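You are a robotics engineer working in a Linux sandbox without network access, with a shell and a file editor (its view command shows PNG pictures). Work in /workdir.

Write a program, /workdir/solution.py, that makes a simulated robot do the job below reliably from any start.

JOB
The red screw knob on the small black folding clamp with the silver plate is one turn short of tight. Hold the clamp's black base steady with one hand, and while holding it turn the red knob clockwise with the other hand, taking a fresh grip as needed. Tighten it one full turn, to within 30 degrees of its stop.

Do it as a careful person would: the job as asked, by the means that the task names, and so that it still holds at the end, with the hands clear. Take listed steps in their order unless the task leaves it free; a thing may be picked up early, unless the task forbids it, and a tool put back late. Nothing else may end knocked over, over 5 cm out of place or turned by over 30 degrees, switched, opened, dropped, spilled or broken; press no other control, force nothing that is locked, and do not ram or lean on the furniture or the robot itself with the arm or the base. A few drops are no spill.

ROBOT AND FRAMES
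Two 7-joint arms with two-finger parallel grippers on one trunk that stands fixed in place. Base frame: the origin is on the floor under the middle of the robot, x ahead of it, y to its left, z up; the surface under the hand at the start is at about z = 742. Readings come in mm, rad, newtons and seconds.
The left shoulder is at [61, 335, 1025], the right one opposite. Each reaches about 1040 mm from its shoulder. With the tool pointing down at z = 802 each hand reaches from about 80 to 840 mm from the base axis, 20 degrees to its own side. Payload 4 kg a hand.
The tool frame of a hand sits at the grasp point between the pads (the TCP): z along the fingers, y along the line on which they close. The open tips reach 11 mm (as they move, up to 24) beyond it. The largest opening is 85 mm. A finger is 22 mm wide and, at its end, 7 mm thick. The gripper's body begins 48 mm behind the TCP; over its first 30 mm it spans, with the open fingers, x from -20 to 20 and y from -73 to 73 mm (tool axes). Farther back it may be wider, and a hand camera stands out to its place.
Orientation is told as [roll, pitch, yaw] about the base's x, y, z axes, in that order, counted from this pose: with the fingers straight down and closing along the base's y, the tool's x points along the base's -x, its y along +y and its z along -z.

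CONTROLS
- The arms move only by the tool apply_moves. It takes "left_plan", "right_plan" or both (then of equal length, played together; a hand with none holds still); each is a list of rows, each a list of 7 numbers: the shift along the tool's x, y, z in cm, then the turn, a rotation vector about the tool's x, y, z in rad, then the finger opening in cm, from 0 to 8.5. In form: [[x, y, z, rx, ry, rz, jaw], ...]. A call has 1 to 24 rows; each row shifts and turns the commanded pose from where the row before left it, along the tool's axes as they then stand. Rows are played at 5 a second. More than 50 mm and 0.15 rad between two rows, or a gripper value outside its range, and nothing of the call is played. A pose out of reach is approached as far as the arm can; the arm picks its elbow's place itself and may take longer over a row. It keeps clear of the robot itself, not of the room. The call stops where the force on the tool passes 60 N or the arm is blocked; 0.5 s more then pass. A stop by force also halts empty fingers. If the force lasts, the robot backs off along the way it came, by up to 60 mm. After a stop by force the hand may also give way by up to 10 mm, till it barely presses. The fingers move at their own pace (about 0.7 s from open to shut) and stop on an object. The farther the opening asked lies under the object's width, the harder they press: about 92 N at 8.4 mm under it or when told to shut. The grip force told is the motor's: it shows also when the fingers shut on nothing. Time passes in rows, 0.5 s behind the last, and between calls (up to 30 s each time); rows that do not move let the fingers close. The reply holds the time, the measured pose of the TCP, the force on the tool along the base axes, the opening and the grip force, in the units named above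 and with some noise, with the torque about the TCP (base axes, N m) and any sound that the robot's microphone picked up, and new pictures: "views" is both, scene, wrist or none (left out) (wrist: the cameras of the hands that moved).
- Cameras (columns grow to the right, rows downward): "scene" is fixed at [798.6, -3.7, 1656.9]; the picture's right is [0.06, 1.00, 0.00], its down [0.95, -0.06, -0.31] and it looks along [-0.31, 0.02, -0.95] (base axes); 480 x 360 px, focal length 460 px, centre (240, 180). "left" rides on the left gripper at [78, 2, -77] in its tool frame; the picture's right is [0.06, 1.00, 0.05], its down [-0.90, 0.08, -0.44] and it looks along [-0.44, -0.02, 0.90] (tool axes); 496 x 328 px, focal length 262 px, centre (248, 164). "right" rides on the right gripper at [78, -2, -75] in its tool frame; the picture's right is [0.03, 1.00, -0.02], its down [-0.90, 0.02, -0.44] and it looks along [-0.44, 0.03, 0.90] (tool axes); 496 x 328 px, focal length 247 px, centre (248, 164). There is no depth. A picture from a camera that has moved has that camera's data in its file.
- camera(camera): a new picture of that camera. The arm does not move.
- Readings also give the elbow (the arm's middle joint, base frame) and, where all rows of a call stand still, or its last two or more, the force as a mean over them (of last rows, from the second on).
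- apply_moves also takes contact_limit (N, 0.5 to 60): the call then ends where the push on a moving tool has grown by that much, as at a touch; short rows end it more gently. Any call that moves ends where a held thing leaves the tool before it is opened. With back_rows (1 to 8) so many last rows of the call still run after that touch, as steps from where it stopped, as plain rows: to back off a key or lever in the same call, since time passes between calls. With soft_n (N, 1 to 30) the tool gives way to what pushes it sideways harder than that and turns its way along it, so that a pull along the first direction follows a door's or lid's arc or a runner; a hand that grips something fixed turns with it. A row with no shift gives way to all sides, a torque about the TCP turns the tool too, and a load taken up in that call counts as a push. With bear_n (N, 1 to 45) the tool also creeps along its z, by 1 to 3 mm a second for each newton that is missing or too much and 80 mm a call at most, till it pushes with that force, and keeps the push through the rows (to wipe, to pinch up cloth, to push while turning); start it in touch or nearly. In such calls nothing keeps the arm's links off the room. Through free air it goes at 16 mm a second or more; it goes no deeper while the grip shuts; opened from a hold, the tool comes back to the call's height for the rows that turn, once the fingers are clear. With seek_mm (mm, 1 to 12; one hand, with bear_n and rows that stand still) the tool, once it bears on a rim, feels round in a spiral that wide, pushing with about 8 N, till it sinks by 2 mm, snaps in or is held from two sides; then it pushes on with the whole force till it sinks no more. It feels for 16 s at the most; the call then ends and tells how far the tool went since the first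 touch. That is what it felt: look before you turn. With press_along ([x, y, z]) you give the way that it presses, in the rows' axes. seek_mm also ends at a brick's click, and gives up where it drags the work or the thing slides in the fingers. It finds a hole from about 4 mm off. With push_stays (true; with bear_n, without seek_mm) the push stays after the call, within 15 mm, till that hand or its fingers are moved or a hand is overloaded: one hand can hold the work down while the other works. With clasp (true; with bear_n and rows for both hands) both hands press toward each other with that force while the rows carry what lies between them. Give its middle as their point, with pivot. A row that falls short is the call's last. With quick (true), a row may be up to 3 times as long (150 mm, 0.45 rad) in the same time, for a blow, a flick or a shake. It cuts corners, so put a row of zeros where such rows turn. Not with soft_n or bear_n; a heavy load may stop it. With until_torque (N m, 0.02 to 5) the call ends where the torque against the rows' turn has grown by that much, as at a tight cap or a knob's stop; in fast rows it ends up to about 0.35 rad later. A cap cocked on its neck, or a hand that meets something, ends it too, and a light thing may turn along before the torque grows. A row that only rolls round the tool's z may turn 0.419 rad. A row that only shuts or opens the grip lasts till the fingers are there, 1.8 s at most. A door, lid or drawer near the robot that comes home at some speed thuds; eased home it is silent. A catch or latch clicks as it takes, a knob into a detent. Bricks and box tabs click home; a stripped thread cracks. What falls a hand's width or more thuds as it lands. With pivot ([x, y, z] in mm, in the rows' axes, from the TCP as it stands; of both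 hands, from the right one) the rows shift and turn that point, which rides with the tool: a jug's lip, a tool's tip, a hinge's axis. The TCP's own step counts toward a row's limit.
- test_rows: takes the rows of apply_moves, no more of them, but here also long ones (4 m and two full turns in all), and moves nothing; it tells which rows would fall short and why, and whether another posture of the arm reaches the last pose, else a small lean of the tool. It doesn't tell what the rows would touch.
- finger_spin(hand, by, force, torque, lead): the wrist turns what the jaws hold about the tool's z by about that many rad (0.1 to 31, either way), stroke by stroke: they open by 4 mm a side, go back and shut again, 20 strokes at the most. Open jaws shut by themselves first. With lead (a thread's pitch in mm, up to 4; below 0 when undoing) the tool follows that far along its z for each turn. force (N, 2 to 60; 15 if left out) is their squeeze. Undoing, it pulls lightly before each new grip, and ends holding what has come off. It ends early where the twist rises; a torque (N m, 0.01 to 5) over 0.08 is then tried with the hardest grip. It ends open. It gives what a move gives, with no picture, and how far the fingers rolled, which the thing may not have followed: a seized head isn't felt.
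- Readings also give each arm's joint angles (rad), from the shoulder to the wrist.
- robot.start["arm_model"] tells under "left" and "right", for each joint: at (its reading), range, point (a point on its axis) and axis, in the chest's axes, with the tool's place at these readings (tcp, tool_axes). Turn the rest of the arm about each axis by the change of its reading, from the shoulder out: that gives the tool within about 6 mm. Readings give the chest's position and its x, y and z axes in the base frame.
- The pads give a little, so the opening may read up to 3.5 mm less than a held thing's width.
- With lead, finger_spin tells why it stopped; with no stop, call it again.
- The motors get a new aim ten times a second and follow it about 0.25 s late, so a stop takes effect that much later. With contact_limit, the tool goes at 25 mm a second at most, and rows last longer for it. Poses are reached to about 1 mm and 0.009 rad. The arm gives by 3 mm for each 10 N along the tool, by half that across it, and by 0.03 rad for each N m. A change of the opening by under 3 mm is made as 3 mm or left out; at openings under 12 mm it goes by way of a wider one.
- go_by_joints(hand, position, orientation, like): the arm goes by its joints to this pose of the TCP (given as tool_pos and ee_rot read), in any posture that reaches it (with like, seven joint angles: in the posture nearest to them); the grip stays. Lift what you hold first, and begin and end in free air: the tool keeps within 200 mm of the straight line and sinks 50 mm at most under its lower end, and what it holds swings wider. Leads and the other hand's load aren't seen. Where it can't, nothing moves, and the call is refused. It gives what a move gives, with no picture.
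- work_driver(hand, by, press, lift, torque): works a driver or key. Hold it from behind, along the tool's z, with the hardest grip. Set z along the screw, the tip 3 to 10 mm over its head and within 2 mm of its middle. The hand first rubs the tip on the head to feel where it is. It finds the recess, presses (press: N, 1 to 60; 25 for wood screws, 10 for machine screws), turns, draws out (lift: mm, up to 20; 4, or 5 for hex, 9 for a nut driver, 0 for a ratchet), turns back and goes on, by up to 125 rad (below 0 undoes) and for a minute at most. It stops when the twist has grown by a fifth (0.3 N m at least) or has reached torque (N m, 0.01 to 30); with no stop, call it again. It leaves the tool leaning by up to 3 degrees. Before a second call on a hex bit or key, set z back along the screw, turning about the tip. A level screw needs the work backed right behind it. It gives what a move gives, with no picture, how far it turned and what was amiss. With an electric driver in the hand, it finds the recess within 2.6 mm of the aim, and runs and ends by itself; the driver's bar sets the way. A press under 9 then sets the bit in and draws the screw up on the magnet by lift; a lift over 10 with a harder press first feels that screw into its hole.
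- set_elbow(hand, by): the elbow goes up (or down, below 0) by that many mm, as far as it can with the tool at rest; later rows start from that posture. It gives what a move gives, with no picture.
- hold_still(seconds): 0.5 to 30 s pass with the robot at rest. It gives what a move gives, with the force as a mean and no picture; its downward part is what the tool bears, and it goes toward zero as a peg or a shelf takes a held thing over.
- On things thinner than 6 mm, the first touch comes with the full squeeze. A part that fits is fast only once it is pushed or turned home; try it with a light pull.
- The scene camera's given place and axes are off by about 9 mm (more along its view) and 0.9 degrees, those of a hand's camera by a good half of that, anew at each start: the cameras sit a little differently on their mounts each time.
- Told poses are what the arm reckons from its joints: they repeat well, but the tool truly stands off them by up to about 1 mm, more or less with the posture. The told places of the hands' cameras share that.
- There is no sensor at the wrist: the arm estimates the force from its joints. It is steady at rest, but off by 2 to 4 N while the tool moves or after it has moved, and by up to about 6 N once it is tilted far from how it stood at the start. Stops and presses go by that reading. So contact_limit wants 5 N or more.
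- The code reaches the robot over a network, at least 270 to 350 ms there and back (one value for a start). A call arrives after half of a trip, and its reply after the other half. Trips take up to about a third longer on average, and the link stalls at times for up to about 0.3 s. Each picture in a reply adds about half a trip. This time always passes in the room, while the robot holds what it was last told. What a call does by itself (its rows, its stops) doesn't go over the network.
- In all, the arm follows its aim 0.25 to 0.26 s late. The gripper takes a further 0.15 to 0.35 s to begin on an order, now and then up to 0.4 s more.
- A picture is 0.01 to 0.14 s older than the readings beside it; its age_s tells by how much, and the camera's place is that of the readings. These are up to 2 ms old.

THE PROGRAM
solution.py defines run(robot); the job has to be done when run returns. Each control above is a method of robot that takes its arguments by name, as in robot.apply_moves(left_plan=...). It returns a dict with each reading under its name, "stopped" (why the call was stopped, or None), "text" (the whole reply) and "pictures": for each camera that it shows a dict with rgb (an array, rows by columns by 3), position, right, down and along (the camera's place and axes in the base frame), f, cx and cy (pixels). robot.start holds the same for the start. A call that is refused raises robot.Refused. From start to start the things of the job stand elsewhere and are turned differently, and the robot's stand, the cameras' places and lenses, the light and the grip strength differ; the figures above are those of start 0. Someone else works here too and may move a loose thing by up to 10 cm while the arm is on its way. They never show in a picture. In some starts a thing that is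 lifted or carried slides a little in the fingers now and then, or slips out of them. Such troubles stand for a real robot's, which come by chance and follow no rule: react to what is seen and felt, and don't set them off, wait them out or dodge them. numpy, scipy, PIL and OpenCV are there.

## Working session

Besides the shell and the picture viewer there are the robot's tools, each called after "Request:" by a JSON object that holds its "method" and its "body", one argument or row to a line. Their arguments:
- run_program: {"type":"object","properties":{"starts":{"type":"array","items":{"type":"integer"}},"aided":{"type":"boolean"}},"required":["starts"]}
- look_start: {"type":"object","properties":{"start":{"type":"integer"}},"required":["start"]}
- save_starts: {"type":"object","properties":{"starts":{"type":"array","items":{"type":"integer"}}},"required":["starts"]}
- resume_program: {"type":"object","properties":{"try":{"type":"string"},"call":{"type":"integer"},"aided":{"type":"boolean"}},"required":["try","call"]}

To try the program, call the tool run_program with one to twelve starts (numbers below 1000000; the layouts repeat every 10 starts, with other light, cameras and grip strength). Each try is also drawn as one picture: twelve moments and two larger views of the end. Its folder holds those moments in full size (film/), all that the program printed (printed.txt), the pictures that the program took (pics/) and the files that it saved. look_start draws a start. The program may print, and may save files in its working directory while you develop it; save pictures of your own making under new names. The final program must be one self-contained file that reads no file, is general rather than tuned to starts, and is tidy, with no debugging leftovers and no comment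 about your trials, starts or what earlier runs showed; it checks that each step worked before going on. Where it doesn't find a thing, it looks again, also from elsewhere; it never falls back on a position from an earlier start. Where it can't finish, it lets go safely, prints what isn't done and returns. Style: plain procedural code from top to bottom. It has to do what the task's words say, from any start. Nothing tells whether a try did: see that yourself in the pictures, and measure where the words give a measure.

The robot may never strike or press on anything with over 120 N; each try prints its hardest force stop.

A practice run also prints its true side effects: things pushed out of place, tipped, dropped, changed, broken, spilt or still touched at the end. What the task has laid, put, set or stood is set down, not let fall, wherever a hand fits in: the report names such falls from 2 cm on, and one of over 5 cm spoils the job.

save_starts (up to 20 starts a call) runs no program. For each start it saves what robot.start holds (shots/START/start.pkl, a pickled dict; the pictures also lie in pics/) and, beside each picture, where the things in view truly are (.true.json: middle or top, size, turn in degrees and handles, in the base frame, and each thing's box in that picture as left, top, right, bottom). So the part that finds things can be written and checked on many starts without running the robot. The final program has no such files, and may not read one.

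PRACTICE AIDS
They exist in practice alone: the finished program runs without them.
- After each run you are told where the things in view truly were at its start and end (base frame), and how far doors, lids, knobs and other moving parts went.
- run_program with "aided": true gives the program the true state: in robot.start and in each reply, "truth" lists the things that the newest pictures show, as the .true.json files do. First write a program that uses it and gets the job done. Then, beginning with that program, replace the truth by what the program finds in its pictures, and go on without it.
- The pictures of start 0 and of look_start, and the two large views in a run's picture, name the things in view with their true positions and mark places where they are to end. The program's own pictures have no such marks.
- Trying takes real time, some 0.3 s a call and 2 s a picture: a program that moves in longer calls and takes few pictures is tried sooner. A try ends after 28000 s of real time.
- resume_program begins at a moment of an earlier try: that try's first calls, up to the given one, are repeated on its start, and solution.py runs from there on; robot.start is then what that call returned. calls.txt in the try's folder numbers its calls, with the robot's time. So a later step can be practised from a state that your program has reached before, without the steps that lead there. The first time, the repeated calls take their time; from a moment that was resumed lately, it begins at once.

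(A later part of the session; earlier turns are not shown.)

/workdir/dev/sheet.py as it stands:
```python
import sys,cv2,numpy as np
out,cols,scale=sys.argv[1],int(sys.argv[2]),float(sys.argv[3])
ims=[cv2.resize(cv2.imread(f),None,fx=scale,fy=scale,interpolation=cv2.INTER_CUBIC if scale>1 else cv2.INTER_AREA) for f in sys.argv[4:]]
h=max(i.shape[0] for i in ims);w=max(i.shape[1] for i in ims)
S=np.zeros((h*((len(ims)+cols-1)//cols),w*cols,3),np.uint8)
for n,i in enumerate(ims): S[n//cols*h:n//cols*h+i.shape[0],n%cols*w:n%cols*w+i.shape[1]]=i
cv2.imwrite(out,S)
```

View /workdir/pics/a.png

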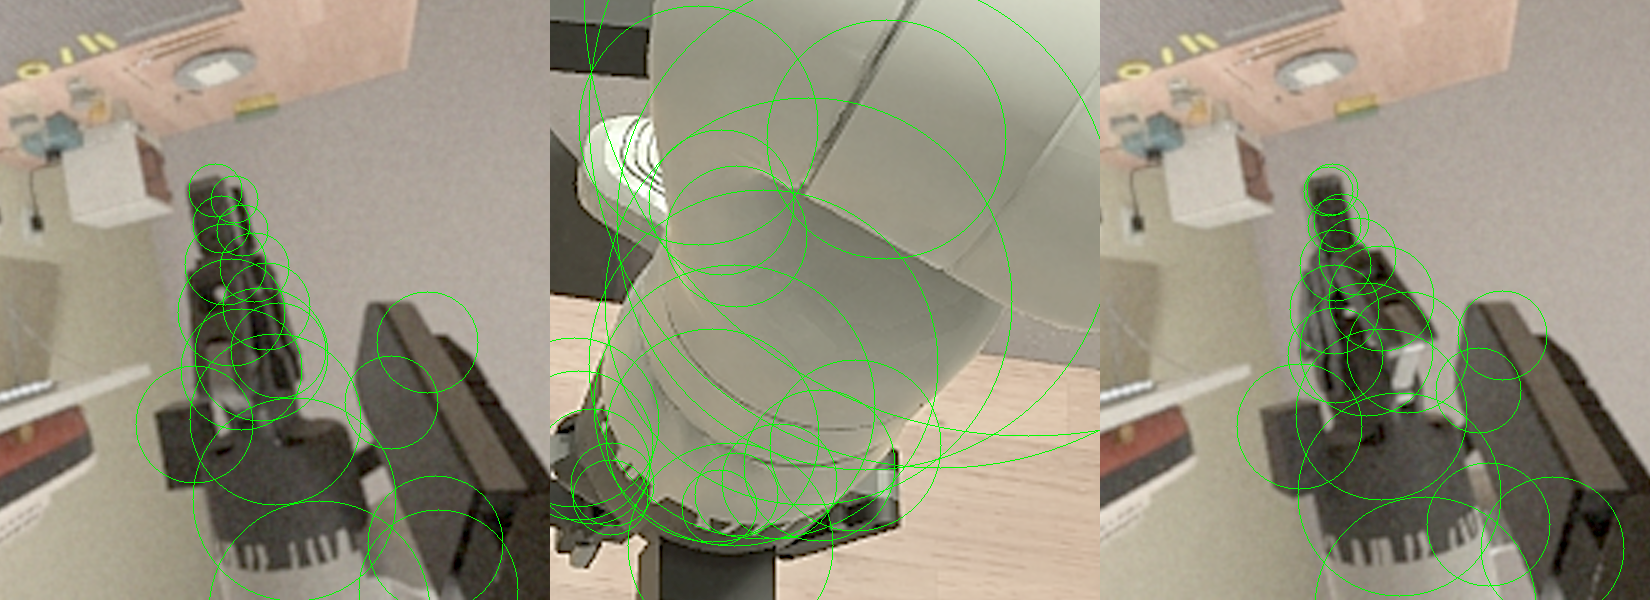

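```bash
cd /workdir; cat > dev/kin.py <<'EOF'
import cv2
import numpy as np
from scipy.spatial.distance import cdist
from scipy.spatial.transform import Rotation

HANDS = ("left", "right")
SIDE = {"left": 1.0, "right": -1.0}
UP = np.array([0.0, 0.0, 1.0])
FINGERS_DOWN = np.diag([-1.0, 1.0, -1.0])
KNOB_OVER_BASE = 24.0
KNOB_OVER_TABLE = 36.0
FINGER_TIP = 24.0
FINGER_HALF = 11.0
GRASP_AHEAD = 15.0
KNOB_JAW = 44.0
STROKE = np.radians(60)
HOVER = 45.0


def spin(angle):
    return Rotation.from_rotvec(np.multiply.outer(angle, UP)).as_matrix()


def tool_axes(pose):
    pose = np.asarray(pose, float)
    return Rotation.from_euler("yz", pose[..., 3:]).as_matrix() @ FINGERS_DOWN


def raised(pose, by):
    return pose + np.array([0, 0, by, 0, 0])


def pose_at(point, offset, pitch, yaw):
    pose = np.array([0, 0, 0, pitch, yaw], float)
    pose[:3] = point - tool_axes(pose) @ offset
    return pose


def grasp_pose(knob, pitch, yaw):
    return pose_at(knob, [0, 0, GRASP_AHEAD], pitch, yaw)


def press_pose(clamp, along, pitch, yaw):
    spot = clamp["knob"] + spin(clamp["yaw"]) @ [along, -47, -KNOB_OVER_BASE] * clamp["scale"]
    return pose_at(spot, [-FINGER_HALF * np.sign(pitch), 0, FINGER_TIP], pitch, yaw)


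def read_pose(state, hand):
    _, pitch, yaw = state[hand + "_ee_rot"]
    yaw = SIDE[hand] * ((SIDE[hand] * yaw + 1.2) % (2 * np.pi) - 1.2)
    return np.array([*state[hand + "_tool_pos"], pitch, yaw])


def hand_balls(poses, jaw):
    half = jaw / 2
    balls = []
    for y, z, radius in ((half + 3, 12, 14), (half + 5, -6, 15), (half + 15, -26, 20),
                         (half / 2 + 31, -48, 25), (44, -72, 27)):
        balls += [[0, y, z, radius], [0, -y, z, radius]]
    balls += [[0, 0, -70, 34], [0, 0, -100, 42], [0, 0, -135, 48], [0, 0, -180, 50], [0, 0, -225, 54],
              [0, 0, -270, 66], [0, 0, -310, 72], [-42, 0, -97, 30], [78, 0, -77, 24], [55, 0, -100, 22],
              [55, 25, -165, 32], [55, -25, -165, 32]]
    balls = np.tile(np.array(balls, float), (len(poses), 1, 1))
    balls[..., :3] = balls[..., :3] @ tool_axes(poses).transpose(0, 2, 1) + poses[:, None, :3]
    return balls


def arm_frames(arm, joints):
    turn = np.tile(np.array(arm["chest axes"]).T, (len(joints), 1, 1))
    shift = np.tile(np.array(arm["chest position"], float), (len(joints), 1))
    points, axes = [], []
    for j in range(7):
        points.append(turn @ arm["point"][j] + shift)
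        axes.append(turn @ arm["axis"][j])
        step = Rotation.from_rotvec(axes[j] * (joints[:, j:j + 1] - arm["at"][j]))
        turn, shift = step.as_matrix() @ turn, step.apply(shift - points[j]) + points[j]
    return np.stack(points, 1), np.stack(axes, 1), turn @ arm["tcp"] + shift, turn @ np.array(arm["tool_axes"]).T


def follow(arm, joints, poses, rounds):
    low, high = np.array(arm["range"]).T
    goal_axes = tool_axes(poses)
    for _ in range(rounds):
        points, axes, tcp, tool = arm_frames(arm, joints)
        error = np.hstack([(poses[:, :3] - tcp) / 300,
                           Rotation.from_matrix(goal_axes @ tool.transpose(0, 2, 1)).as_rotvec()])
        columns = np.concatenate([np.cross(axes, tcp[:, None] - points) / 300, axes], 2)
        step = columns @ np.linalg.solve(columns.transpose(0, 2, 1) @ columns + 0.002 * np.eye(6), error[..., None])
        joints = np.clip(joints + np.clip(step[..., 0], -0.4, 0.4), low, high)
    slack = np.minimum(joints - low, high - joints).min(1)
    slack[np.linalg.norm(error, axis=1) > 0.01] = -1
    return joints, points, slack


def sweep(arm, state, hand, waypoints, jaw):
    joints = np.tile(np.array(state[hand + "_joint angles"], float), (len(waypoints[0]), 1))
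    here = read_pose(state, hand)
    for part in np.linspace(0, 1, 13)[1:]:
        joints, _, _ = follow(arm, joints, here + part * (waypoints[0] - here), 1)
    balls, slacks = [], []
    for poses in waypoints:
        joints, points, slack = follow(arm, joints, poses, 6)
        links = np.concatenate([np.linspace(points[:, 2], points[:, 3], 3, axis=1),
                                np.linspace(points[:, 3], points[:, 5], 6, axis=1)[:, 1:-1]], 1)
        links = np.dstack([links, np.full(links.shape[:2], 60.0)])
        balls.append(np.concatenate([hand_balls(poses, jaw), links], 1))
        slacks.append(slack)
    return np.stack(balls, 1), np.min(slacks, 0), joints


def room_gap(balls, table, bottles):
    gap = (balls[:, :, 6:, 2] - balls[:, :, 6:, 3]).min((1, 2)) - table + 10
    for x, y, top in bottles:
        flat = np.hypot(balls[..., 0] - x, balls[..., 1] - y)
        for radius, height in ((20, top), (33, top - 25)):
            away = np.hypot(np.maximum(flat - radius, 0), np.maximum(balls[..., 2] - height, 0))
            gap = np.minimum(gap, (away - balls[..., 3]).min((1, 2)))
    return gap


def plan_hands(arms, state, clamp, bottles):
    table = clamp["knob"][2] - KNOB_OVER_TABLE * clamp["scale"]
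    lift = max([table + 150] + [top for _, _, top in bottles]) + 30 - table
    best = None
    for turner, holder in (HANDS, HANDS[::-1]):
        yaws = np.radians(np.arange(-15, 256, 15))
        grasps = [(pitch, SIDE[turner] * yaw + STROKE / 2) for pitch in np.radians([-20, -10, 0, 10, 20, 30, 40, 48]) for yaw in yaws]
        first, middle, last = (np.array([grasp_pose(clamp["knob"], pitch, yaw - part * STROKE) for pitch, yaw in grasps])
                               for part in (0, 0.5, 1))
        turn_balls, turn_slack, tq = sweep(arms[turner], state, turner,
                                       [raised(middle, lift), middle, first, last], KNOB_JAW)
        presses = [(along, pitch, SIDE[holder] * yaw) for along in (-42, -21, 0, 21, 42)
                   for pitch in np.radians([-20, 10, 20, 30, 40, 48]) for yaw in yaws]
        down = np.array([press_pose(clamp, *press) for press in presses])
        hold_balls, hold_slack, hq = sweep(arms[holder], state, holder, [raised(down, lift), down], 0)
        turn_room, hold_room = room_gap(turn_balls, table, bottles), room_gap(hold_balls, table, bottles)
        turn_cost = np.exp((45 - turn_room) / 15) + np.exp((0.3 - turn_slack) / 0.15) + 2 * middle[:, 3] ** 2
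        hold_cost = np.exp((45 - hold_room) / 15) + np.exp((0.3 - hold_slack) / 0.15) + down[:, 3] ** 2 + (np.array(presses)[:, 0] / 80) ** 2
        usable = np.flatnonzero((hold_room > 15) & (hold_slack > 0.05))
        for t in np.argsort(turn_cost):
            if not len(usable) or turn_room[t] <= 15 or turn_slack[t] <= 0.05:
                continue
            if best and turn_cost[t] + hold_cost.min() > best["cost"]:
                break
            mine = turn_balls[t, 1:].reshape(-1, 4)
            mine = np.vstack([mine + [0, 0, by, 0] for by in (0, HOVER / 2, HOVER)])
            theirs = hold_balls[usable, 1].reshape(-1, 4)
            gap = ((cdist(theirs[:, :3], mine[:, :3]) - mine[:, 3]).min(1) - theirs[:, 3]).reshape(len(usable), -1).min(1)
            cost = turn_cost[t] + hold_cost[usable] + np.exp((20 - gap) / 6)
            h = np.argmin(cost)
            if gap[h] > 5 and (not best or cost[h] < best["cost"]):
                best = {"cost": cost[h], "turner": turner, "holder": holder, "grasp": grasps[t],
                        "press": presses[usable[h]], "lift": lift,
                        "dbg": np.round([gap[h], turn_room[t], hold_room[usable[h]], turn_slack[t], hold_slack[usable[h]]], 2), "tq": tq[t].round(2), "hq": hq[usable[h]].round(2)}
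    return best
EOF
cat > dev/tplan.py <<'EOF'
exec(open('dev/kin.py').read())
import pickle,json,time
np.set_printoptions(suppress=True,linewidth=200)
for s in range(10):
    st=pickle.load(open(f'shots/{s}/start.pkl','rb'))
    T={o['name']:o for c in ('scene','left','right') for o in json.load(open(f'shots/{s}/pics/000_{c}.true.json'))['things']}
    arms={h:{**st['arm_model'][h],'chest axes':st['chest axes'],'chest position':st['chest position']} for h in HANDS}
    clamp=dict(knob=np.array(T['folding clamp screw']['handles'][0]),yaw=np.radians(T['folding clamp']['yaw']),scale=T['folding clamp']['size'][0]/120)
    cap=T['water bottle cap'];b=[(*cap['centre'][:2],cap['foot_top_z'][1])]
    t=time.time();p=plan_hands(arms,st,clamp,b)
    print(s,round(time.time()-t,1),p and (round(p['cost'],2),p['turner'],np.degrees(p['grasp']).round(),p['press'][0],np.degrees(p['press'][1:]).round(),p['dbg']))
EOF
python3 dev/tplan.py
```

```text
0 0.3 (np.float64(14.03), 'right', array([ 40., -90.]), 42, array([ 48., 105.]), array([11.32, 15.79, 49.63,  0.81,  0.76]))
1 0.5 (np.float64(4.94), 'left', array([ 48., 150.]), 42, array([ 40., -90.]), array([24.43, 61.53, 37.98,  0.82,  0.46]))
2 0.5 (np.float64(6.75), 'right', array([ 30., -75.]), -42, array([ 48., 120.]), array([14.49, 39.55, 50.73,  0.38,  0.85]))
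3 0.2 None
4 1.7 (np.float64(5.61), 'left', array([ 48., 165.]), 42, array([ 40., -90.]), array([16.69, 58.53, 42.35,  0.72,  0.75]))
5 0.5 (np.float64(5.68), 'left', array([ 40., 150.]), 21, array([ 48., -90.]), array([21.5 , 72.26, 30.26,  0.87,  0.48]))
6 0.3 None
7 0.2 None
8 0.3 (np.float64(6.32), 'left', array([ 30., 150.]), 42, array([  48., -105.]), array([13.12, 67.34, 50.53,  0.71,  0.36]))
9 0.3 (np.float64(6.26), 'right', array([  48., -105.]), -42, array([ 48., 105.]), array([15.81, 44.92, 50.53,  0.68,  0.65]))
```

```bash
cd /workdir; python3 - <<'EOF'
s=open('dev/kin.py').read()
s=s.replace('''def plan_hands(''','''def way_down(hand, poses, lift):
    home = np.array([60.0, 330.0 * SIDE[hand]]) - poses[..., :2]
    top = raised(poses, lift)
    top[..., :2] += 120 * home / np.linalg.norm(home, axis=-1, keepdims=True)
    return list(np.linspace(top, raised(poses, HOVER), 4))


def plan_hands(''')
s=s.replace("[raised(middle, lift), middle, first, last]","way_down(turner, middle, lift) + [middle, first, last]")
s=s.replace("[raised(down, lift), down]","way_down(holder, down, lift) + [down]")
s=s.replace("turn_balls[t, 1:]","turn_balls[t, -3:]").replace("hold_balls[usable, 1]","hold_balls[usable, -1]")
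s=s.replace("- table + 10","- table\n    gap = 3 * (gap - 25)")
open('dev/kin.py','w').write(s)
EOF
python3 dev/tplan.py; sed -i 's/STROKE = np.radians(60)/STROKE = np.radians(30)/' dev/kin.py;  python3 dev/tplan.py
```

```text
0 0.6 (np.float64(14.12), 'right', array([ 40., -90.]), 42, array([48., 90.]), array([13.07, 15.79, 43.88,  0.81,  0.32]))
1 1.1 (np.float64(5.07), 'left', array([ 48., 150.]), 42, array([ -20., -255.]), array([17.28, 79.59, 44.14,  0.83,  0.4 ]))
2 1.1 (np.float64(6.98), 'right', array([ 30., -75.]), -42, array([ 48., 120.]), array([14.49, 39.55, 47.18,  0.39,  0.68]))
3 0.5 (np.float64(17.46), 'right', array([ -10., -225.]), -42, array([ 48., 150.]), array([  5.63, 150.43,  27.99,   0.18,   0.69]))
4 2.4 (np.float64(4.47), 'left', array([ 48., 180.]), 42, array([ 40., -75.]), array([22.95, 70.59, 56.89,  0.37,  0.43]))
5 1.1 (np.float64(3.84), 'left', array([ 48., 165.]), 42, array([ 40., -90.]), array([25.58, 83.19, 45.83,  0.67,  0.57]))
6 0.4 None
7 0.4 None
8 0.5 (np.float64(6.62), 'left', array([ 30., 150.]), 42, array([  48., -105.]), array([13.12, 65.71, 46.58,  0.71,  0.35]))
9 0.5 (np.float64(6.5), 'right', array([  48., -105.]), -42, array([ 48., 105.]), array([15.81, 44.92, 46.58,  0.56,  0.87]))
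0 0.7 (np.float64(8.03), 'right', array([ 40., -90.]), 42, array([ 40., 105.]), array([11.24, 36.61, 71.78,  0.81,  0.77]))
1 1.4 (np.float64(4.4), 'left', array([ 48., 120.]), 42, array([ -20., -255.]), array([20.62, 79.59, 44.14,  0.83,  0.4 ]))
2 1.5 (np.float64(5.48), 'right', array([  30., -105.]), -42, array([ 48., 105.]), array([19.61, 34.69, 47.18,  1.  ,  0.87]))
3 0.5 (np.float64(8.31), 'right', array([ -20., -225.]), -42, array([ 48., 165.]), array([ 23.65, 141.9 ,  38.47,   0.06,   0.76]))
4 2.9 (np.float64(4.07), 'left', array([ 48., 150.]), 42, array([ 40., -75.]), array([25.5 , 70.59, 56.89,  0.42,  0.43]))
5 1.4 (np.float64(3.6), 'left', array([ 48., 150.]), 42, array([ 40., -90.]), array([31.18, 83.19, 45.83,  0.67,  0.57]))
6 0.5 (np.float64(12.68), 'right', array([ -20., -240.]), 42, array([48., 90.]), array([16.1 , 22.06, 42.38,  0.11,  0.69]))
7 0.4 (np.float64(12.61), 'left', array([ 48., 105.]), -42, array([  40., -105.]), array([19.92, 25.67, 62.66,  0.07,  0.32]))
8 0.5 (np.float64(4.64), 'left', array([ 30., 150.]), 42, array([  48., -105.]), array([18.65, 67.34, 46.58,  1.06,  0.35]))
9 0.6 (np.float64(3.66), 'right', array([  48., -105.]), -42, array([ 40., 105.]), array([19.58, 79.59, 66.09,  0.79,  0.77]))
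```

```bash
cd /workdir; python3 - <<'EOF'
s=open('dev/kin.py').read()
a=s.index('def way_down');b=s.index('def plan_hands')
s=s[:a]+'''def way_down(hand, poses, lift):
    top = raised(poses, lift)
    top[..., :2] -= 150 * tool_axes(poses)[..., :2, 2]
    return list(np.linspace(top, raised(poses, HOVER), 3))


'''+s[b:]
s=s.replace("[-20, 10, 20, 30, 40, 48]","[-20, 10, 20, 30, 40, 48, 54]")
open('dev/kin.py','w').write(s)
EOF
python3 dev/tplan.py; sed -i 's/STROKE = np.radians(30)/STROKE = np.radians(60)/' dev/kin.py;  python3 dev/tplan.py
```

```text
0 0.7 (np.float64(8.04), 'right', array([ 40., -90.]), 42, array([ 40., 105.]), array([11.24, 36.61, 71.78,  0.81,  0.77]))
1 1.0 (np.float64(4.7), 'left', array([ 48., 120.]), 42, array([ 40., -90.]), array([31.4 , 79.59, 37.98,  0.83,  0.36]))
2 1.1 (np.float64(4.91), 'right', array([  30., -105.]), -42, array([ 48., 120.]), array([19.73, 39.55, 47.18,  1.  ,  0.84]))
3 0.5 None
4 2.3 (np.float64(4.56), 'left', array([ 48., 150.]), 42, array([ 40., -90.]), array([22.38, 70.59, 42.35,  0.48,  0.77]))
5 0.8 (np.float64(4.36), 'left', array([ 48., 120.]), 42, array([  30., -105.]), array([17.53, 83.19, 52.15,  0.91,  0.56]))
6 0.5 (np.float64(9.77), 'right', array([ -20., -240.]), 42, array([48., 90.]), array([16.1 , 41.62, 42.38,  0.09,  0.69]))
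7 0.4 (np.float64(12.41), 'left', array([ 48., 105.]), -42, array([  40., -105.]), array([19.92, 25.67, 73.88,  0.07,  0.33]))
8 0.5 (np.float64(4.57), 'left', array([ 30., 150.]), 42, array([  48., -105.]), array([18.65, 67.34, 46.58,  1.11,  0.36]))
9 0.6 (np.float64(3.62), 'right', array([  48., -105.]), -42, array([ 40., 105.]), array([19.58, 79.59, 74.48,  0.79,  0.64]))
0 0.6 (np.float64(14.35), 'right', array([ 40., -90.]), 42, array([ 48., 105.]), array([11.32, 15.79, 43.88,  0.81,  0.86]))
1 0.8 (np.float64(5.02), 'left', array([ 48., 150.]), 42, array([ 40., -90.]), array([24.43, 79.59, 37.98,  0.83,  0.36]))
2 0.9 (np.float64(6.93), 'right', array([ 30., -75.]), -42, array([ 48., 120.]), array([14.49, 39.55, 47.18,  0.38,  0.84]))
3 0.4 None
4 1.9 (np.float64(6.94), 'left', array([ 40., 165.]), 42, array([ 48., -90.]), array([22.02, 99.18, 23.85,  0.64,  0.78]))
5 0.7 (np.float64(4.9), 'left', array([ 40., 165.]), 42, array([ 48., -90.]), array([30.89, 98.65, 47.78,  0.87,  0.2 ]))
6 0.5 None
7 0.4 None
8 0.5 (np.float64(6.53), 'left', array([ 30., 150.]), 42, array([  48., -105.]), array([13.12, 67.34, 46.58,  0.71,  0.36]))
9 0.5 (np.float64(6.55), 'right', array([  48., -105.]), -42, array([ 48., 105.]), array([15.81, 44.92, 46.58,  0.56,  0.68]))
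```

```bash
cd /workdir; cat > dev/t2.py <<'EOF'
exec(open('dev/kin.py').read())
import pickle,json,time
np.set_printoptions(suppress=True,linewidth=200)
for s in (6,):
    st=pickle.load(open(f'shots/{s}/start.pkl','rb'))
    T={o['name']:o for c in ('scene','left','right') for o in json.load(open(f'shots/{s}/pics/000_{c}.true.json'))['things']}
    arms={h:{**st['arm_model'][h],'chest axes':st['chest axes'],'chest position':st['chest position']} for h in HANDS}
    clamp=dict(knob=np.array(T['folding clamp screw']['handles'][0]),yaw=np.radians(T['folding clamp']['yaw']),scale=T['folding clamp']['size'][0]/120)
    cap=T['water bottle cap'];b=[(*cap['centre'][:2],cap['foot_top_z'][1])]
    for h in HANDS:
      yaws=np.arange(45,180,15)*SIDE[h];print(h,yaws)
      for p in (10,25,40,50):
        P=np.array([grasp_pose(clamp['knob'],np.radians(p),np.radians(y)) for y in yaws])
        B,sl,q=sweep(arms[h],st,h,[P],44)
        B2,sl2,q=sweep(arms[h],st,h,way_down(h,P,180)+[P],44)
        print(p,sl.round(1),sl2.round(1),room_gap(B,707,b).round())
EOF
python3 dev/t2.py
```

```text
left [ 45.  60.  75.  90. 105. 120. 135. 150. 165.]
10 [-1.  -1.  -1.  -1.   0.1  0.3  0.4  0.4  0.4] [-1.  -1.  -1.  -1.  -1.   0.1  0.3  0.3  0.2] [47. 60. 66. 56. 48. 44. 45. 50. 42.]
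25 [-1.  -1.  -1.   0.5  0.8  0.9  1.   1.   1. ] [-1.  -1.  -1.   0.5  0.8  0.9  1.   1.   1. ] [71. 77. 78. 65. 54. 42. 35. 34. 26.]
40 [-1.  -1.   0.   0.7  1.   1.   1.1  1.1  1.1] [-1.  -1.  -1.   0.7  1.   1.   0.9  0.8  0.9] [-197.   89.   84.   73.   59.   44.   29.   21.   10.]
50 [-1.  -1.  -1.   0.8  0.9  0.9  1.   1.   1.1] [-1.  -1.  -1.   0.8  0.9  0.8  0.6  0.6  0.7] [53. 53. 53. 53. 53. 46. 28. 15. -2.]
right [ -45.  -60.  -75.  -90. -105. -120. -135. -150. -165.]
10 [-1. -1. -1. -1. -1. -1. -1. -1. -1.] [-1. -1. -1. -1. -1. -1. -1. -1. -1.] [65. 55. 47. 44. 46. 51. 41. 32. 29.]
25 [-1. -1. -1. -1. -1. -1. -1. -1. -1.] [-1. -1. -1. -1. -1. -1. -1. -1. -1.] [76. 64. 52. 41. 35. 34. 24.  8.  2.]
40 [-1. -1. -1. -1. -1. -1. -1. -1. -1.] [-1. -1. -1. -1. -1. -1. -1. -1. -1.] [ 84.  72.  57.  42.  28.  20.   7.  -8. -16.]
50 [-1. -1. -1. -1. -1. -1. -1. -1. -1.] [-1. -1. -1. -1. -1. -1. -1. -1. -1.] [ 53.  53.  53.  44.  26.  14.  -5. -30. -39.]
```

```bash
cd /workdir; python3 -c "
import pickle
for s in range(20):
    d=pickle.load(open(f'shots/{s}/start.pkl','rb'))
    print(s,d['left_joint angles'],d['right_joint angles'],round(d['left_ee_rot'][2],1),round(d['right_ee_rot'][2],1))
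"
```

```text
0 [0.138, 0.302, -0.475, 1.3, 0.136, 1.571, 2.546] [-0.309, 0.333, -0.969, 1.536, 0.278, 1.419, 2.466] 0.0 0.0
1 [0.021, 0.295, -0.611, 1.267, 0.169, 1.628, 2.539] [-0.37, 0.141, -0.771, 1.325, 0.099, 1.712, 2.761] 0.0 0.0
2 [0.541, 0.094, -0.04, 1.251, 0.003, 1.796, 2.56] [-0.382, 0.262, -0.983, 1.351, 0.218, 1.642, 2.569] 0.0 -0.0
3 [0.559, 0.223, -0.18, 1.246, 0.04, 1.674, 2.41] [0.545, 0.353, 1.127, 1.463, -0.318, 1.522, -2.567] 0.0 0.0
4 [-0.042, 0.3, -0.639, 1.513, 0.18, 1.386, 2.536] [-0.3, 0.494, -0.888, 1.428, 0.382, 1.398, 2.55] -0.0 0.0
5 [-0.112, 0.157, -0.525, 1.412, 0.079, 1.593, 2.735] [0.267, 0.115, -0.38, 1.401, 0.044, 1.632, 2.498] 0.0 0.0
6 [-0.105, 0.529, -0.719, 1.381, 0.347, 1.36, 2.525] [0.663, 0.532, 1.164, 1.576, -0.497, 1.365, -2.587] 0.0 0.0
7 [-0.031, 0.281, -0.635, 1.351, 0.166, 1.564, 2.555] [2.374, -0.445, 1.485, 1.384, 0.454, 1.777, 2.34] 0.0 -0.0
8 [0.565, 0.166, -0.103, 1.344, 0.017, 1.637, 2.478] [2.316, -0.379, 1.539, 1.396, 0.386, 1.744, 2.431] -0.0 -0.0
9 [0.627, 0.138, -0.003, 1.346, 0.002, 1.658, 2.513] [0.527, 0.044, -0.017, 1.37, 0.0, 1.728, 2.597] -0.0 0.0
10 [-0.155, 0.264, -0.724, 1.471, 0.175, 1.471, 2.573] [-0.353, 0.442, -0.859, 1.461, 0.335, 1.393, 2.623] 0.0 0.0
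11 [-0.07, 0.337, -0.754, 1.384, 0.229, 1.508, 2.471] [-0.346, 0.22, -0.88, 1.361, 0.169, 1.637, 2.632] 0.0 0.0
12 [0.031, 0.314, -0.625, 1.29, 0.182, 1.595, 2.513] [-0.072, 0.25, -0.641, 1.292, 0.148, 1.646, 2.601] 0.0 0.0
13 [0.66, 0.257, -0.084, 1.136, 0.023, 1.749, 2.405] [2.142, -0.515, 1.215, 1.477, 0.497, 1.827, 2.302] 0.0 -0.0
14 [-0.599, 0.429, -1.384, 1.543, 0.422, 1.518, 2.351] [-0.555, 0.524, -1.213, 1.424, 0.489, 1.524, 2.506] 0.0 -0.0
15 [-0.377, 0.323, -1.042, 1.477, 0.278, 1.501, 2.482] [0.421, 0.014, -0.099, 1.431, 0.002, 1.7, 2.621] 0.0 0.0
16 [0.077, 0.586, -0.621, 1.243, 0.333, 1.412, 2.473] [0.6, 0.627, 1.155, 1.485, -0.574, 1.403, -2.562] 0.0 0.0
17 [-0.089, 0.347, -0.771, 1.452, 0.243, 1.44, 2.457] [-0.789, 0.592, -1.529, 1.454, 0.595, 1.641, 2.459] -0.0 0.0
18 [0.504, 0.141, -0.148, 1.398, 0.021, 1.602, 2.491] [-0.244, 0.188, -0.721, 1.361, 0.124, 1.637, 2.683] 0.0 0.0
19 [0.496, 0.14, -0.152, 1.269, 0.021, 1.735, 2.501] [0.579, 0.091, -0.007, 1.372, 0.002, 1.681, 2.555] 0.0 -0.0
```

```bash
cd /workdir; python3 - <<'EOF'
s=open('dev/kin.py').read()
s+='''

def survey_pose(start, hand):
    tools = np.array([start[each + "_tool_pos"] for each in HANDS])
    return np.array([460.0, tools[:, 1].mean() / 2 + SIDE[hand] * 180, tools[:, 2].mean(), np.radians(35), SIDE[hand] * np.radians(130)])


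def elbow_up(arm, hand, pose):
    seed = np.array([[0.1, 0.3, 0.0, 1.6, -0.5, 0.8, 0.0]])
    return follow(arm, seed, pose[None], 30)[0][0]
'''
open('dev/kin.py','w').write(s)
s=open('dev/tplan.py').read()
s=s.replace("    t=time.time()","""    for h in HANDS:
        P=survey_pose(pickle.load(open(f'shots/{s}/start.pkl','rb')),h);st[h+'_joint angles']=elbow_up(arms[h],h,P);st[h+'_tool_pos']=P[:3];st[h+'_ee_rot']=[0,*P[3:]]
        if s in(2,6):print(st[h+'_joint angles'].round(2))
    t=time.time()""")
open('dev/tplan.py','w').write(s)
EOF
python3 dev/tplan.py; sed -i 's/STROKE = np.radians(60)/STROKE = np.radians(30)/' dev/kin.py;  python3 dev/tplan.py | grep -v '^\['
```

```text
0 0.6 (np.float64(14.34), 'right', array([ 40., -90.]), 42, array([ 48., 105.]), array([11.32, 15.79, 43.88,  0.82,  0.86]))
1 0.8 (np.float64(5.74), 'left', array([ 40., 150.]), 42, array([ 48., -90.]), array([ 26.11, 108.18,  31.73,   0.76,   0.31]))
[-0.03 -0.06 -0.12  1.68 -0.48  1.11  0.91]
[-0.1  -0.06 -0.09  1.69 -0.51  1.16  1.01]
2 0.8 (np.float64(6.89), 'right', array([ 30., -75.]), -42, array([ 48., 120.]), array([14.49, 39.55, 47.18,  0.39,  0.85]))
3 0.8 (np.float64(7.47), 'right', array([ 40., -75.]), -42, array([ 48., 150.]), array([ 13.5 , 109.08,  32.75,   0.52,   0.73]))
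4 2.0 (np.float64(6.96), 'left', array([ 40., 165.]), 42, array([ 48., -90.]), array([22.02, 99.18, 23.85,  0.64,  0.7 ]))
5 0.8 (np.float64(4.87), 'left', array([ 40., 165.]), 42, array([ 48., -90.]), array([30.89, 98.65, 47.78,  0.87,  0.21]))
[-0.14  0.1  -0.37  2.09 -0.64  0.56  1.13]
[-0.4   0.08 -0.3   2.1  -0.74  0.74  1.48]
6 0.7 (np.float64(15.59), 'left', array([ 40., 150.]), -42, array([ 48., -90.]), array([ 8.64, 20.7 , 42.38,  0.73,  0.36]))
7 0.4 None
8 0.8 (np.float64(5.91), 'left', array([ 30., 150.]), 42, array([  48., -105.]), array([13.12, 67.34, 46.58,  0.69,  0.8 ]))
9 0.5 (np.float64(6.38), 'right', array([  48., -105.]), -42, array([ 48., 105.]), array([15.81, 44.92, 46.58,  0.78,  0.79]))
0 0.7 (np.float64(8.03), 'right', array([ 40., -90.]), 42, array([ 40., 105.]), array([11.24, 36.61, 71.78,  0.82,  0.77]))
1 0.9 (np.float64(4.9), 'left', array([ 48., 120.]), 42, array([ 40., -90.]), array([31.4 , 79.59, 37.98,  0.83,  0.32]))
2 1.0 (np.float64(4.91), 'right', array([  30., -105.]), -42, array([ 48., 120.]), array([19.73, 39.55, 47.18,  0.98,  0.85]))
3 0.9 (np.float64(4.42), 'right', array([ 40., -75.]), -42, array([ 48., 165.]), array([ 25.12, 109.08,  46.88,   0.28,   0.87]))
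4 2.1 (np.float64(5.29), 'left', array([-20., 270.]), -42, array([  48., -165.]), array([ 17.45, 132.  ,  43.58,   0.5 ,   0.28]))
5 0.8 (np.float64(4.37), 'left', array([ 48., 120.]), 42, array([  30., -105.]), array([17.53, 83.19, 52.15,  0.86,  0.56]))
6 0.8 (np.float64(6.26), 'right', array([ -20., -240.]), 42, array([48., 90.]), array([16.1 , 41.62, 42.38,  0.37,  0.69]))
7 0.5 (np.float64(11.48), 'left', array([ 48., 105.]), -42, array([  40., -105.]), array([19.92, 25.67, 73.88,  0.08,  0.7 ]))
8 1.0 (np.float64(3.94), 'left', array([ 30., 150.]), 42, array([  48., -105.]), array([18.65, 67.34, 46.58,  1.12,  0.8 ]))
9 0.6 (np.float64(3.59), 'right', array([  48., -105.]), -42, array([ 40., 105.]), array([19.58, 79.59, 74.48,  0.78,  0.7 ]))
```

```bash
cd /workdir; cat > dev/mv.py <<'EOF'


def rows_through(state, hand, poses, jaw):
    place = np.array(state[hand + "_tool_pos"], float)
    axes = Rotation.from_euler("xyz", state[hand + "_ee_rot"]).as_matrix() @ FINGERS_DOWN
    rows = []
    for pose in poses:
        turn = Rotation.from_matrix(axes.T @ tool_axes(pose)).as_rotvec()
        rows.append(np.r_[axes.T @ (pose[:3] - place) / 10, turn, jaw / 10].tolist())
        place, axes = pose[:3], tool_axes(pose)
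    return rows


def glide(robot, state, goals, jaws, step=25.0, **options):
    ways = [goals[hand] - read_pose(state, hand) for hand in goals]
    count = max(max(np.linalg.norm(way[:3]) / step, np.linalg.norm(way[3:]) / 0.1) for way in ways)
    count = int(np.clip(np.ceil(count), 1, 24))
    plans = {hand + "_plan": rows_through(state, hand, np.linspace(read_pose(state, hand), goals[hand], count + 1)[1:], jaws[hand])
             for hand in goals}
    return robot.apply_moves(**plans, **options)


def still(jaw, count):
    return [[0, 0, 0, 0, 0, 0, jaw / 10]] * count
EOF
cat > dev/exp1.py <<'EOF'

np.set_printoptions(suppress=True,linewidth=200,precision=2)
def show(tag,st,h,goal=None):
    p=read_pose(st,h)
    if goal is not None: p=p-goal
    T={o['name']:o for o in st.get('truth',[])}
    print(tag,h[0],st['time'],np.r_[p[:3],np.degrees(p[3:])].round(1),'F',st[h+'_force'],'M',st[h+'_moment'],'w',st[h+'_width'],st[h+'_grip_force'],T.get('folding clamp screw',{}).get('now'),st['stopped'] or '', st.get('sound',''))
def run(robot):
    st=robot.start
    T={o['name']:o for o in st['truth']}
    arms={h:{**st['arm_model'][h],'chest axes':st['chest axes'],'chest position':st['chest position']} for h in HANDS}
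    for h in HANDS:
        P=survey_pose(robot.start,h);q=elbow_up(arms[h],h,P)
        st=robot.go_by_joints(hand=h,position=P[:3].tolist(),orientation=[0,*P[3:].tolist()],like=q.tolist())
        show('survey',st,h,P);print(q,st[h+'_joint angles'])
    st=robot.apply_moves(left_plan=still(85,1),right_plan=still(85,1),views='both')
    T.update({o['name']:o for o in st['truth']})
    clamp=dict(knob=np.array(T['folding clamp screw']['handles'][0]),yaw=np.radians(T['folding clamp']['yaw']),scale=T['folding clamp']['size'][0]/120)
    cap=T['water bottle cap'];b=[(*cap['centre'][:2],cap['foot_top_z'][1])]
    p=plan_hands(arms,st,clamp,b);print(p)
    t,h=p['turner'],p['holder'];pitch,yaw=p['grasp']
    G=lambda a:grasp_pose(clamp['knob'],pitch,yaw-a)
    D=press_pose(clamp,*p['press']);jaws={t:KNOB_JAW,h:0}
    for a,c in zip(way_down(t,G(STROKE/2),p['lift']),way_down(h,D,p['lift'])):
        st=glide(robot,st,{t:a,h:c},{t:85 if a[2]>G(0)[2]+60 else KNOB_JAW,h:0},views='both');show('way',st,t,a);show('way',st,h,c)
        T.update({o['name']:o for o in st['truth']})
        if np.linalg.norm(clamp['knob']-T['folding clamp screw']['handles'][0])>3: print('moved');return
    st=glide(robot,st,{h:raised(D,-10)},jaws,step=4,contact_limit=7);show('touch',st,h,D)
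    down=(tool_axes(D).T@-UP).tolist()
    st=robot.apply_moves(**{h+'_plan':still(0,8)},bear_n=20,press_along=down,push_stays=True,views='both');show('press',st,h,D)
    print(st['text'])
    st=glide(robot,st,{t:G(0)},jaws,step=5,contact_limit=8,views='both');show('down',st,t,G(0))
    print(st[t+'_joint angles'],st[h+'_joint angles'])
    w=27*clamp['scale']-2.5
    for i in range(13):
        st=robot.apply_moves(**{t+'_plan':still(w,4)});show('grip',st,t,G(0))
        st=robot.apply_moves(**{t+'_plan':rows_through(st,t,[G(a) for a in np.linspace(0,STROKE,9)[1:]],w)},until_torque=0.4,views='wrist');show('turn',st,t,G(0))
        stop=st['stopped']
        st=robot.apply_moves(**{t+'_plan':still(KNOB_JAW-4,3)})
        if i%4==0 or stop:show('open',st,t,G(0));show('hold',st,h,D)
        if stop and i>10:break
        st=glide(robot,st,{t:G(0)},{t:KNOB_JAW-4})
        if i%4==0:show('back',st,t,G(0))
    st=glide(robot,st,{t:raised(G(0),HOVER)},jaws)
    st=glide(robot,st,{h:raised(D,HOVER)},jaws,views='both');show('off',st,h,D)
EOF
cat dev/kin.py dev/mv.py dev/exp1.py > solution.py
```

```text
(no output)
```

Request:
{"method": "run_program", "body": {
  "starts": [8],
  "aided": true
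}}

```text
start 8: the program ran to its end; ended at 164 s after 63 calls; force stops 0; side effects: none; picture: runs/004_start8/film.png
truly, at the start (base frame, mm): folding clamp middle [694.0, -39.0, 816.0], turned -48.0 degrees; folding clamp screw middle [712.0, -24.0, 835.0], turned to 720.0 degrees (shut 0.0, open 1080.0); water bottle cap middle [581.0, 169.0, 961.0], turned 109.0 degrees; water bottle middle [581.0, 169.0, 883.0], turned 109.0 degrees
truly, at the end (base frame, mm): folding clamp middle [693.0, -40.0, 816.0], turned -44.0 degrees; folding clamp screw middle [710.0, -23.0, 835.0], turned to 1035.1 degrees (shut 0.0, open 1080.0); folding clamp plate middle [708.0, -24.0, 815.0], slid to 3.0 (shut 0.0, open 3.0); cordless micro drill middle [774.0, -180.0, 812.0], turned -62.0 degrees; micro drill chuck middle [719.0, -209.0, 812.0], turned to -0.0 degrees (shut 0.0, open 360.0); micro drill battery middle [840.0, -146.0, 812.0], turned -62.0 degrees; pin vice middle [792.0, -247.0, 804.0], turned -4.0 degrees; water bottle middle [581.0, 169.0, 883.0], turned 109.0 degrees; water bottle cap middle [581.0, 169.0, 961.0], turned 109.0 degrees; pencil middle [795.0, 179.0, 807.0], turned -41.0 degrees; pliers middle [766.0, -325.0, 808.0], turned 11.0 degrees; small deckhouse middle [940.0, -52.0, 808.0], turned -122.0 degrees; glue bottle middle [959.0, 90.0, 846.0], turned -108.0 degrees; sanding stick middle [764.0, -395.0, 803.0], turned 8.0 degrees; sanding stick middle [727.0, -465.0, 803.0], turned -1.0 degrees
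truly, parts that move: folding clamp screw turns from 0 (shut) to 1080 (open) degrees: 720 at the start, 719.8 to 1035.1 on the way, 1035.1 at the end; micro drill chuck turns from 0 (shut) to 360 (open) degrees: -0 at the start, -0 to -0 on the way, -0 at the end; micro drill switch slides from 0 (shut) to 15 (open) mm: 0 at the start, 0 to 0 on the way, 0 at the end; folding clamp plate slides from 0 (shut) to 3 (open) mm: 2.1 at the start, 2.1 to 3 on the way, 3 at the end
.02, 0.24] w 0.0 82.4 793.2  
back l 80.8 [0.2 0.4 0.7 0.1 0.1] F [-0.9, -2.4, 0.1] M [0.24, -0.1, -0.15] w 40.4 0.0 793.2  
grip l 83.1 [ 0.6  0.6  0.4  0.1 -0.1] F [-2.3, -2.4, 0.7] M [0.43, -0.23, -0.02] w 31.2 46.7 793.3  
turn l 85.7 [  1.4   2.1   0.6  -0.2 -29.9] F [0.0, -4.2, 4.3] M [0.6, 0.31, 0.12] w 31.2 46.2 823.3  
grip l 92.2 [ 0.5  0.4  1.  -0.1  0.3] F [1.3, -1.6, 1.5] M [-0.21, 0.51, 0.0] w 31.2 46.6 823.5  
turn l 94.6 [  1.5   1.9   1.2   0.  -30.3] F [-1.7, -2.6, 5.2] M [0.39, -0.01, -0.06] w 31.2 45.9 853.8  
grip l 100.9 [ 0.2  0.1 -0.6 -0.1  0.2] F [1.3, -2.3, -0.2] M [1.04, -0.33, 0.13] w 31.2 46.1 854.6  
turn l 103.4 [  1.9   2.1  -0.2  -0.1 -30.1] F [-3.4, -3.8, 0.7] M [0.51, -0.25, 0.06] w 31.2 46.3 885.1  
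grip l 110.5 [ 0.1  1.1  1.   0.2 -0.2] F [0.0, -3.3, -0.9] M [0.61, -0.36, 0.03] w 31.2 46.5 885.6  
turn l 113.4 [  2.1   1.6   1.4  -0.1 -30.5] F [-1.8, -3.3, 4.0] M [0.85, -0.17, -0.01] w 31.2 46.1 915.7  
open l 116.0 [  2.3   1.8   1.   -0.  -30.4] F [-0.2, -3.6, 0.9] M [0.41, 0.01, -0.01] w 40.4 0.1 915.8  
hold r 116.0 [ 4.4  0.3 -1.6  1.2  0.9] F [-0.2, -2.0, 20.3] M [0.09, 0.0, 0.22] w 0.0 82.8 915.8  
back l 118.8 [-0.   0.4 -1.8 -0.1  0.6] F [0.1, -3.7, -0.1] M [0.46, 0.0, 0.0] w 40.4 0.0 915.8  
grip l 121.8 [ 0.4  0.9 -2.6 -0.1  0.6] F [0.5, -2.1, 0.8] M [0.76, -0.12, -0.08] w 31.2 44.5 916.1  
turn l 124.3 [  2.4   1.6  -1.8  -0.3 -30.1] F [-1.8, -2.7, -5.0] M [0.34, 0.22, -0.09] w 31.2 44.4 946.1  
grip l 132.8 [ 0.2  1.6  1.9  0.3 -0.1] F [-1.2, -2.1, -1.6] M [-0.28, 0.31, -0.06] w 31.6 45.5 945.8  
turn l 135.8 [  2.6   2.4   2.   -0.2 -30. ] F [-2.1, -2.1, 2.9] M [0.69, 0.26, -0.05] w 31.6 45.0 975.3  
grip l 143.0 [-0.2  1.2 -0.6  0.   0.3] F [2.4, -1.1, 0.4] M [0.36, 0.35, 0.07] w 31.6 46.9 975.7  
turn l 145.5 [  2.2   2.6  -0.5  -0.2 -30. ] F [-0.8, -1.6, 0.3] M [0.56, 0.2, -0.05] w 31.6 46.0 1005.8  
grip l 153.5 [-0.4  1.1  0.2  0.1 -0.3] F [0.2, -1.7, -0.3] M [0.38, 0.14, 0.1] w 31.6 45.8 1005.9  
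turn l 156.0 [  2.6   2.6   0.4  -0.1 -29.9] F [-1.3, -1.7, 2.4] M [0.33, 0.04, -0.1] w 31.6 46.3 1035.1  
open l 158.7 [  2.5   1.2  -0.3  -0.1 -29.8] F [0.8, -2.6, 0.7] M [0.3, 0.17, -0.03] w 40.4 0.8 1035.1  
hold r 158.7 [ 4.6 -1.2 -1.6  1.1  0.8] F [1.5, -2.5, 20.3] M [-0.02, 0.11, 0.31] w 0.0 82.5 1035.1  
back l 160.9 [0.1 0.1 1.5 0.1 0. ] F [0.1, -3.5, 0.6] M [0.48, 0.08, -0.05] w 40.4 0.0 1035.1  
off r 163.4 [-3.6  0.4 29.3 -1.  -0.5] F [-1.0, -0.9, -1.3] M [0.22, -0.15, 0.02] w 0.0 71.3 1035.1
```

```bash
cd /workdir; head -50 runs/004_start8/printed.txt | grep -v -e '^chest' -e '^left_' -e '^right_[ewgjmt]'| cut -c1-260; P=runs/004_start8/pics; ls $P/*.png | xargs -n1 basename | tr '\n' ' '; python3 dev/sheet.py pics/a.png 3 1.15 $P/003_{scene,left,right}.png $P/006_{scene,left,right}.png $P/009_{scene,left}.png $P/008_right.png
```

```text
survey l 5.5 [ 0.4 -0.3  0.1  0.2 -0.1] F [-0.4, -4.4, 0.8] M [0.42, 0.09, 0.06] w 85.2 0.0 720.0  
[-0.01 -0.05 -0.15  1.73 -0.47  1.03  0.88] [0.047, -0.052, -0.098, 1.73, -0.469, 1.03, 0.883]
survey r 12.7 [-0.4 -0.1 -0.6 -0.2  0.1] F [-1.9, -1.4, -0.8] M [0.14, -0.22, 0.01] w 85.2 0.0 720.0  
[-0.15 -0.06 -0.08  1.74 -0.54  1.14  1.1 ] [-0.023, -0.063, 0.038, 1.738, -0.527, 1.133, 1.08]
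{'cost': np.float64(3.954389956246855), 'turner': 'left', 'holder': 'right', 'grasp': (np.float64(0.5235987755982988), np.float64(2.6179938779914944)), 'press': (42, np.float64(0.8377580409572782), np.float64(-1.8325957145940461)), 'lift': np.float64(198.79999
way l 18.1 [ 0.5 -0.3 -1.  -0.4 -0.1] F [-0.9, -0.6, 0.8] M [0.17, -0.05, -0.06] w 85.2 0.0 720.0  
way r 18.1 [ 0.7  1.   1.   0.1 -0.2] F [-0.1, -1.3, -0.7] M [0.15, -0.09, -0.01] w 0.0 72.2 720.0  
way l 20.4 [-0.5  0.2  0.5  0.   0.1] F [-0.3, -3.0, 0.6] M [0.37, -0.03, -0.08] w 85.2 0.0 720.0  
way r 20.4 [-0.5 -0.4 -1.2  0.  -0.4] F [-0.1, -2.0, 0.0] M [0.21, 0.02, 0.3] w 0.0 72.5 720.0  
way l 22.7 [ 0.1 -0.2  0.3  0.2 -0. ] F [0.3, -2.3, -0.3] M [0.19, -0.01, -0.1] w 44.4 0.1 720.0  
way r 22.7 [-0.2  0.3  0.4  0.   0.2] F [1.0, -0.4, 1.1] M [-0.15, 0.04, 0.26] w 0.0 72.3 720.0  
touch r 27.1 [ 1.1 -1.  -1.3  0.4  0.5] F [1.0, -0.7, 1.4] M [-0.05, 0.13, 0.29] w 0.0 71.9 720.0 stopped in row 14 (right hand): the force on the tool changed by as much as was asked; the commanded pose now lies on the row's line, as far along as the tool got
press r 29.6 [ 2.7  0.4 -1.7  1.2  0.9] F [-2.7, -2.8, 20.3] M [0.13, 0.04, 0.24] w 0.0 82.2 720.0  
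time: 29.6
right_force: [-2.7, -2.8, 20.3]
right_still pressing with: 20
right joints allow a turn about the tool's z of: [5.236, -2.269]
down l 32.8 [-0.1 -0.4 -0.7  0.2 -0.1] F [-1.5, -3.6, 0.4] M [0.34, -0.12, 0.1] w 44.4 0.0 720.0  
[0.534, 0.867, 0.091, 1.312, -0.208, 0.445, 0.197] [-0.054, 1.007, -0.115, 1.319, -1.042, 0.873, 2.051]
grip l 35.4 [ 1.2  2.6 -0.2 -0.1  0.2] F [1.4, 0.5, 1.2] M [0.16, 0.17, 0.01] w 30.8 42.1 719.8  
turn l 37.9 [  3.    4.2   0.1   0.  -30. ] F [1.8, 1.6, 0.9] M [0.39, 0.35, -0.08] w 30.8 40.9 750.1  
open l 40.1 [  2.9   3.9  -0.2   0.1 -30. ] F [0.3, -2.9, -0.3] M [0.32, 0.08, -0.02] w 40.0 0.0 750.1  
hold r 40.1 [ 3.5 -0.3 -1.6  1.2  1. ] F [-1.4, -3.3, 20.2] M [0.09, 0.1, 0.27] w 0.0 82.6 750.1  
back l 42.1 [-1.1 -1.9 -0.8 -0.3 -0.2] F [1.2, -0.1, -1.6] M [0.31, -0.03, 0.05] w 40.0 0.9 722.0  
grip l 44.4 [ 0.3  1.1 -0.1 -0.1 -0.1] F [2.2, 0.9, 0.3] M [0.33, -0.07, 0.1] w 30.8 44.4 723.1  
turn l 46.8 [  3.    2.6   0.3  -0.2 -29.9] F [-0.1, 1.4, 1.5] M [0.83, -0.05, 0.17] w 30.8 43.8 753.0  
grip l 53.6 [-0.   0.1  0.4 -0.1 -0.5] F [0.8, 0.7, -0.7] M [1.03, -0.57, 0.16] w 30.4 36.3 721.1  
turn l 56.0 [  2.6   2.1   0.6  -0.1 -30. ] F [1.0, 1.6, 2.6] M [0.44, 0.62, 0.05] w 30.4 36.4 750.6  
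grip l 63.0 [ 0.6 -0.2 -0.6 -0.  -0.2] F [-0.2, 2.6, 0.9] M [0.11, 0.21, 0.14] w 31.2 45.0 731.6  
turn l 65.4 [  1.6   1.4  -0.4   0.2 -29.9] F [1.3, 1.6, 1.0] M [0.55, 0.13, 0.02] w 31.2 45.8 762.0  
grip l 73.5 [ 0.4  0.2 -1.  -0.1 -0.1] F [2.4, -0.2, 0.9] M [-0.08, 0.31, -0.01] w 31.2 45.5 762.2  
000_left.png 000_right.png 000_scene.png 005_left.png 005_right.png 005_scene.png 006_left.png 006_right.png 006_scene.png 007_left.png 007_right.png 007_scene.png 008_left.png 008_right.png 008_scene.png 010_right.png 010_scene.png 011_left.png 011_scene.png 013_left.png 019_left.png 024_left.png 029_left.png 035_left.png 040_left.png 046_left.png 051_left.png 056_left.png 062_left.png 067_left.png 072_left.png 078_left.png 083_right.png 083_scene.png [ WARN:0@0.011] global loadsave.cpp:275 findDecoder imread_('runs/004_start8/pics/003_scene.png'): can't open/read file: check file path/integrity
Traceback (most recent call last):
  File "/workdir/dev/sheet.py", line 3, in <module>
    ims=[cv2.resize(cv2.imread(f),None,fx=scale,fy=scale,interpolation=cv2.INTER_CUBIC if scale>1 else cv2.INTER_AREA) for f in sys.argv[4:]]
         ~~~~~~~~~~^^^^^^^^^^^^^^^^^^^^^^^^^^^^^^^^^^^^^^^^^^^^^^^^^^^^^^^^^^^^^^^^^^^^^^^^^^^^^^^^^^^^^^^^^^^^^^^^^^^
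cv2.error: OpenCV(4.12.0) /io/opencv/modules/imgproc/src/resize.cpp:4208: error: (-215:Assertion failed) !ssize.empty() in function 'resize'
```

View /workdir/pics/a.png

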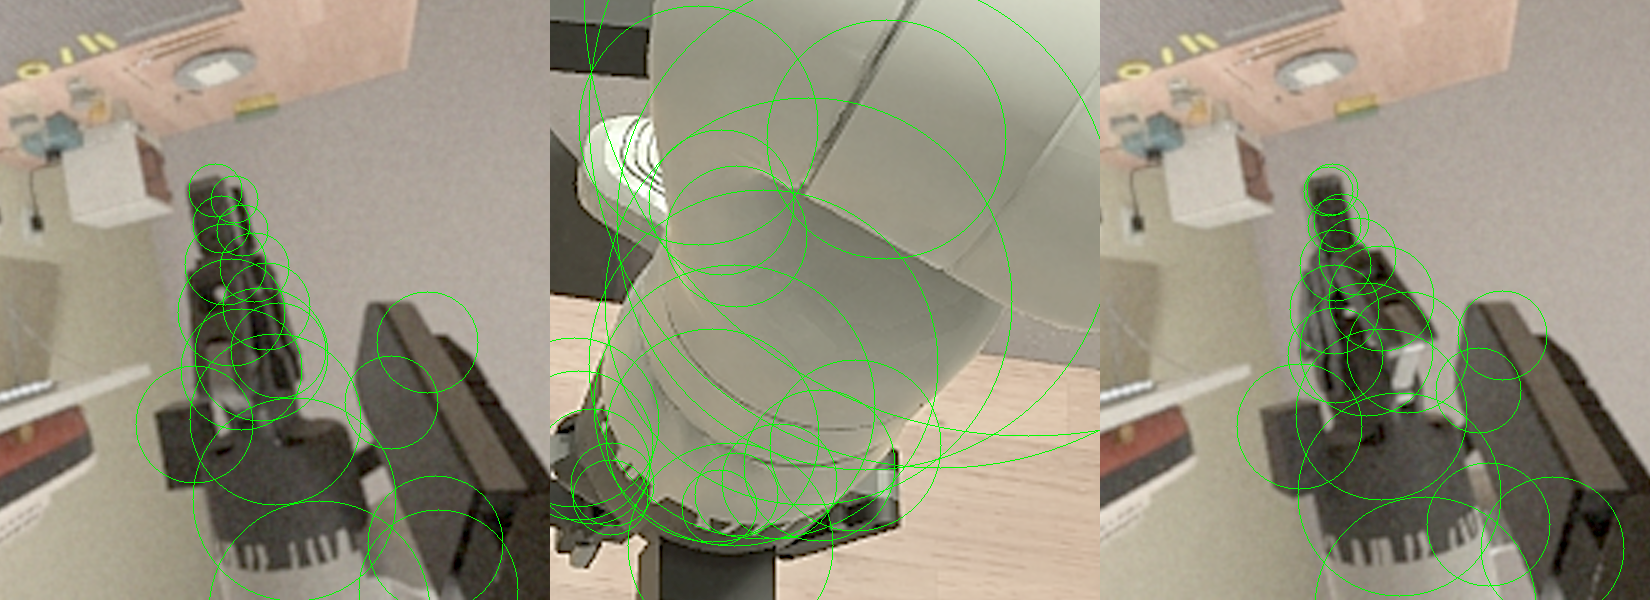

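```bash
cd /workdir; P=runs/004_start8/pics; python3 dev/sheet.py pics/b.png 3 1.1 $P/005_{scene,left,right}.png $P/008_{scene,left,right}.png $P/011_left.png $P/013_left.png $P/010_right.png
```

```text
(no output)
```

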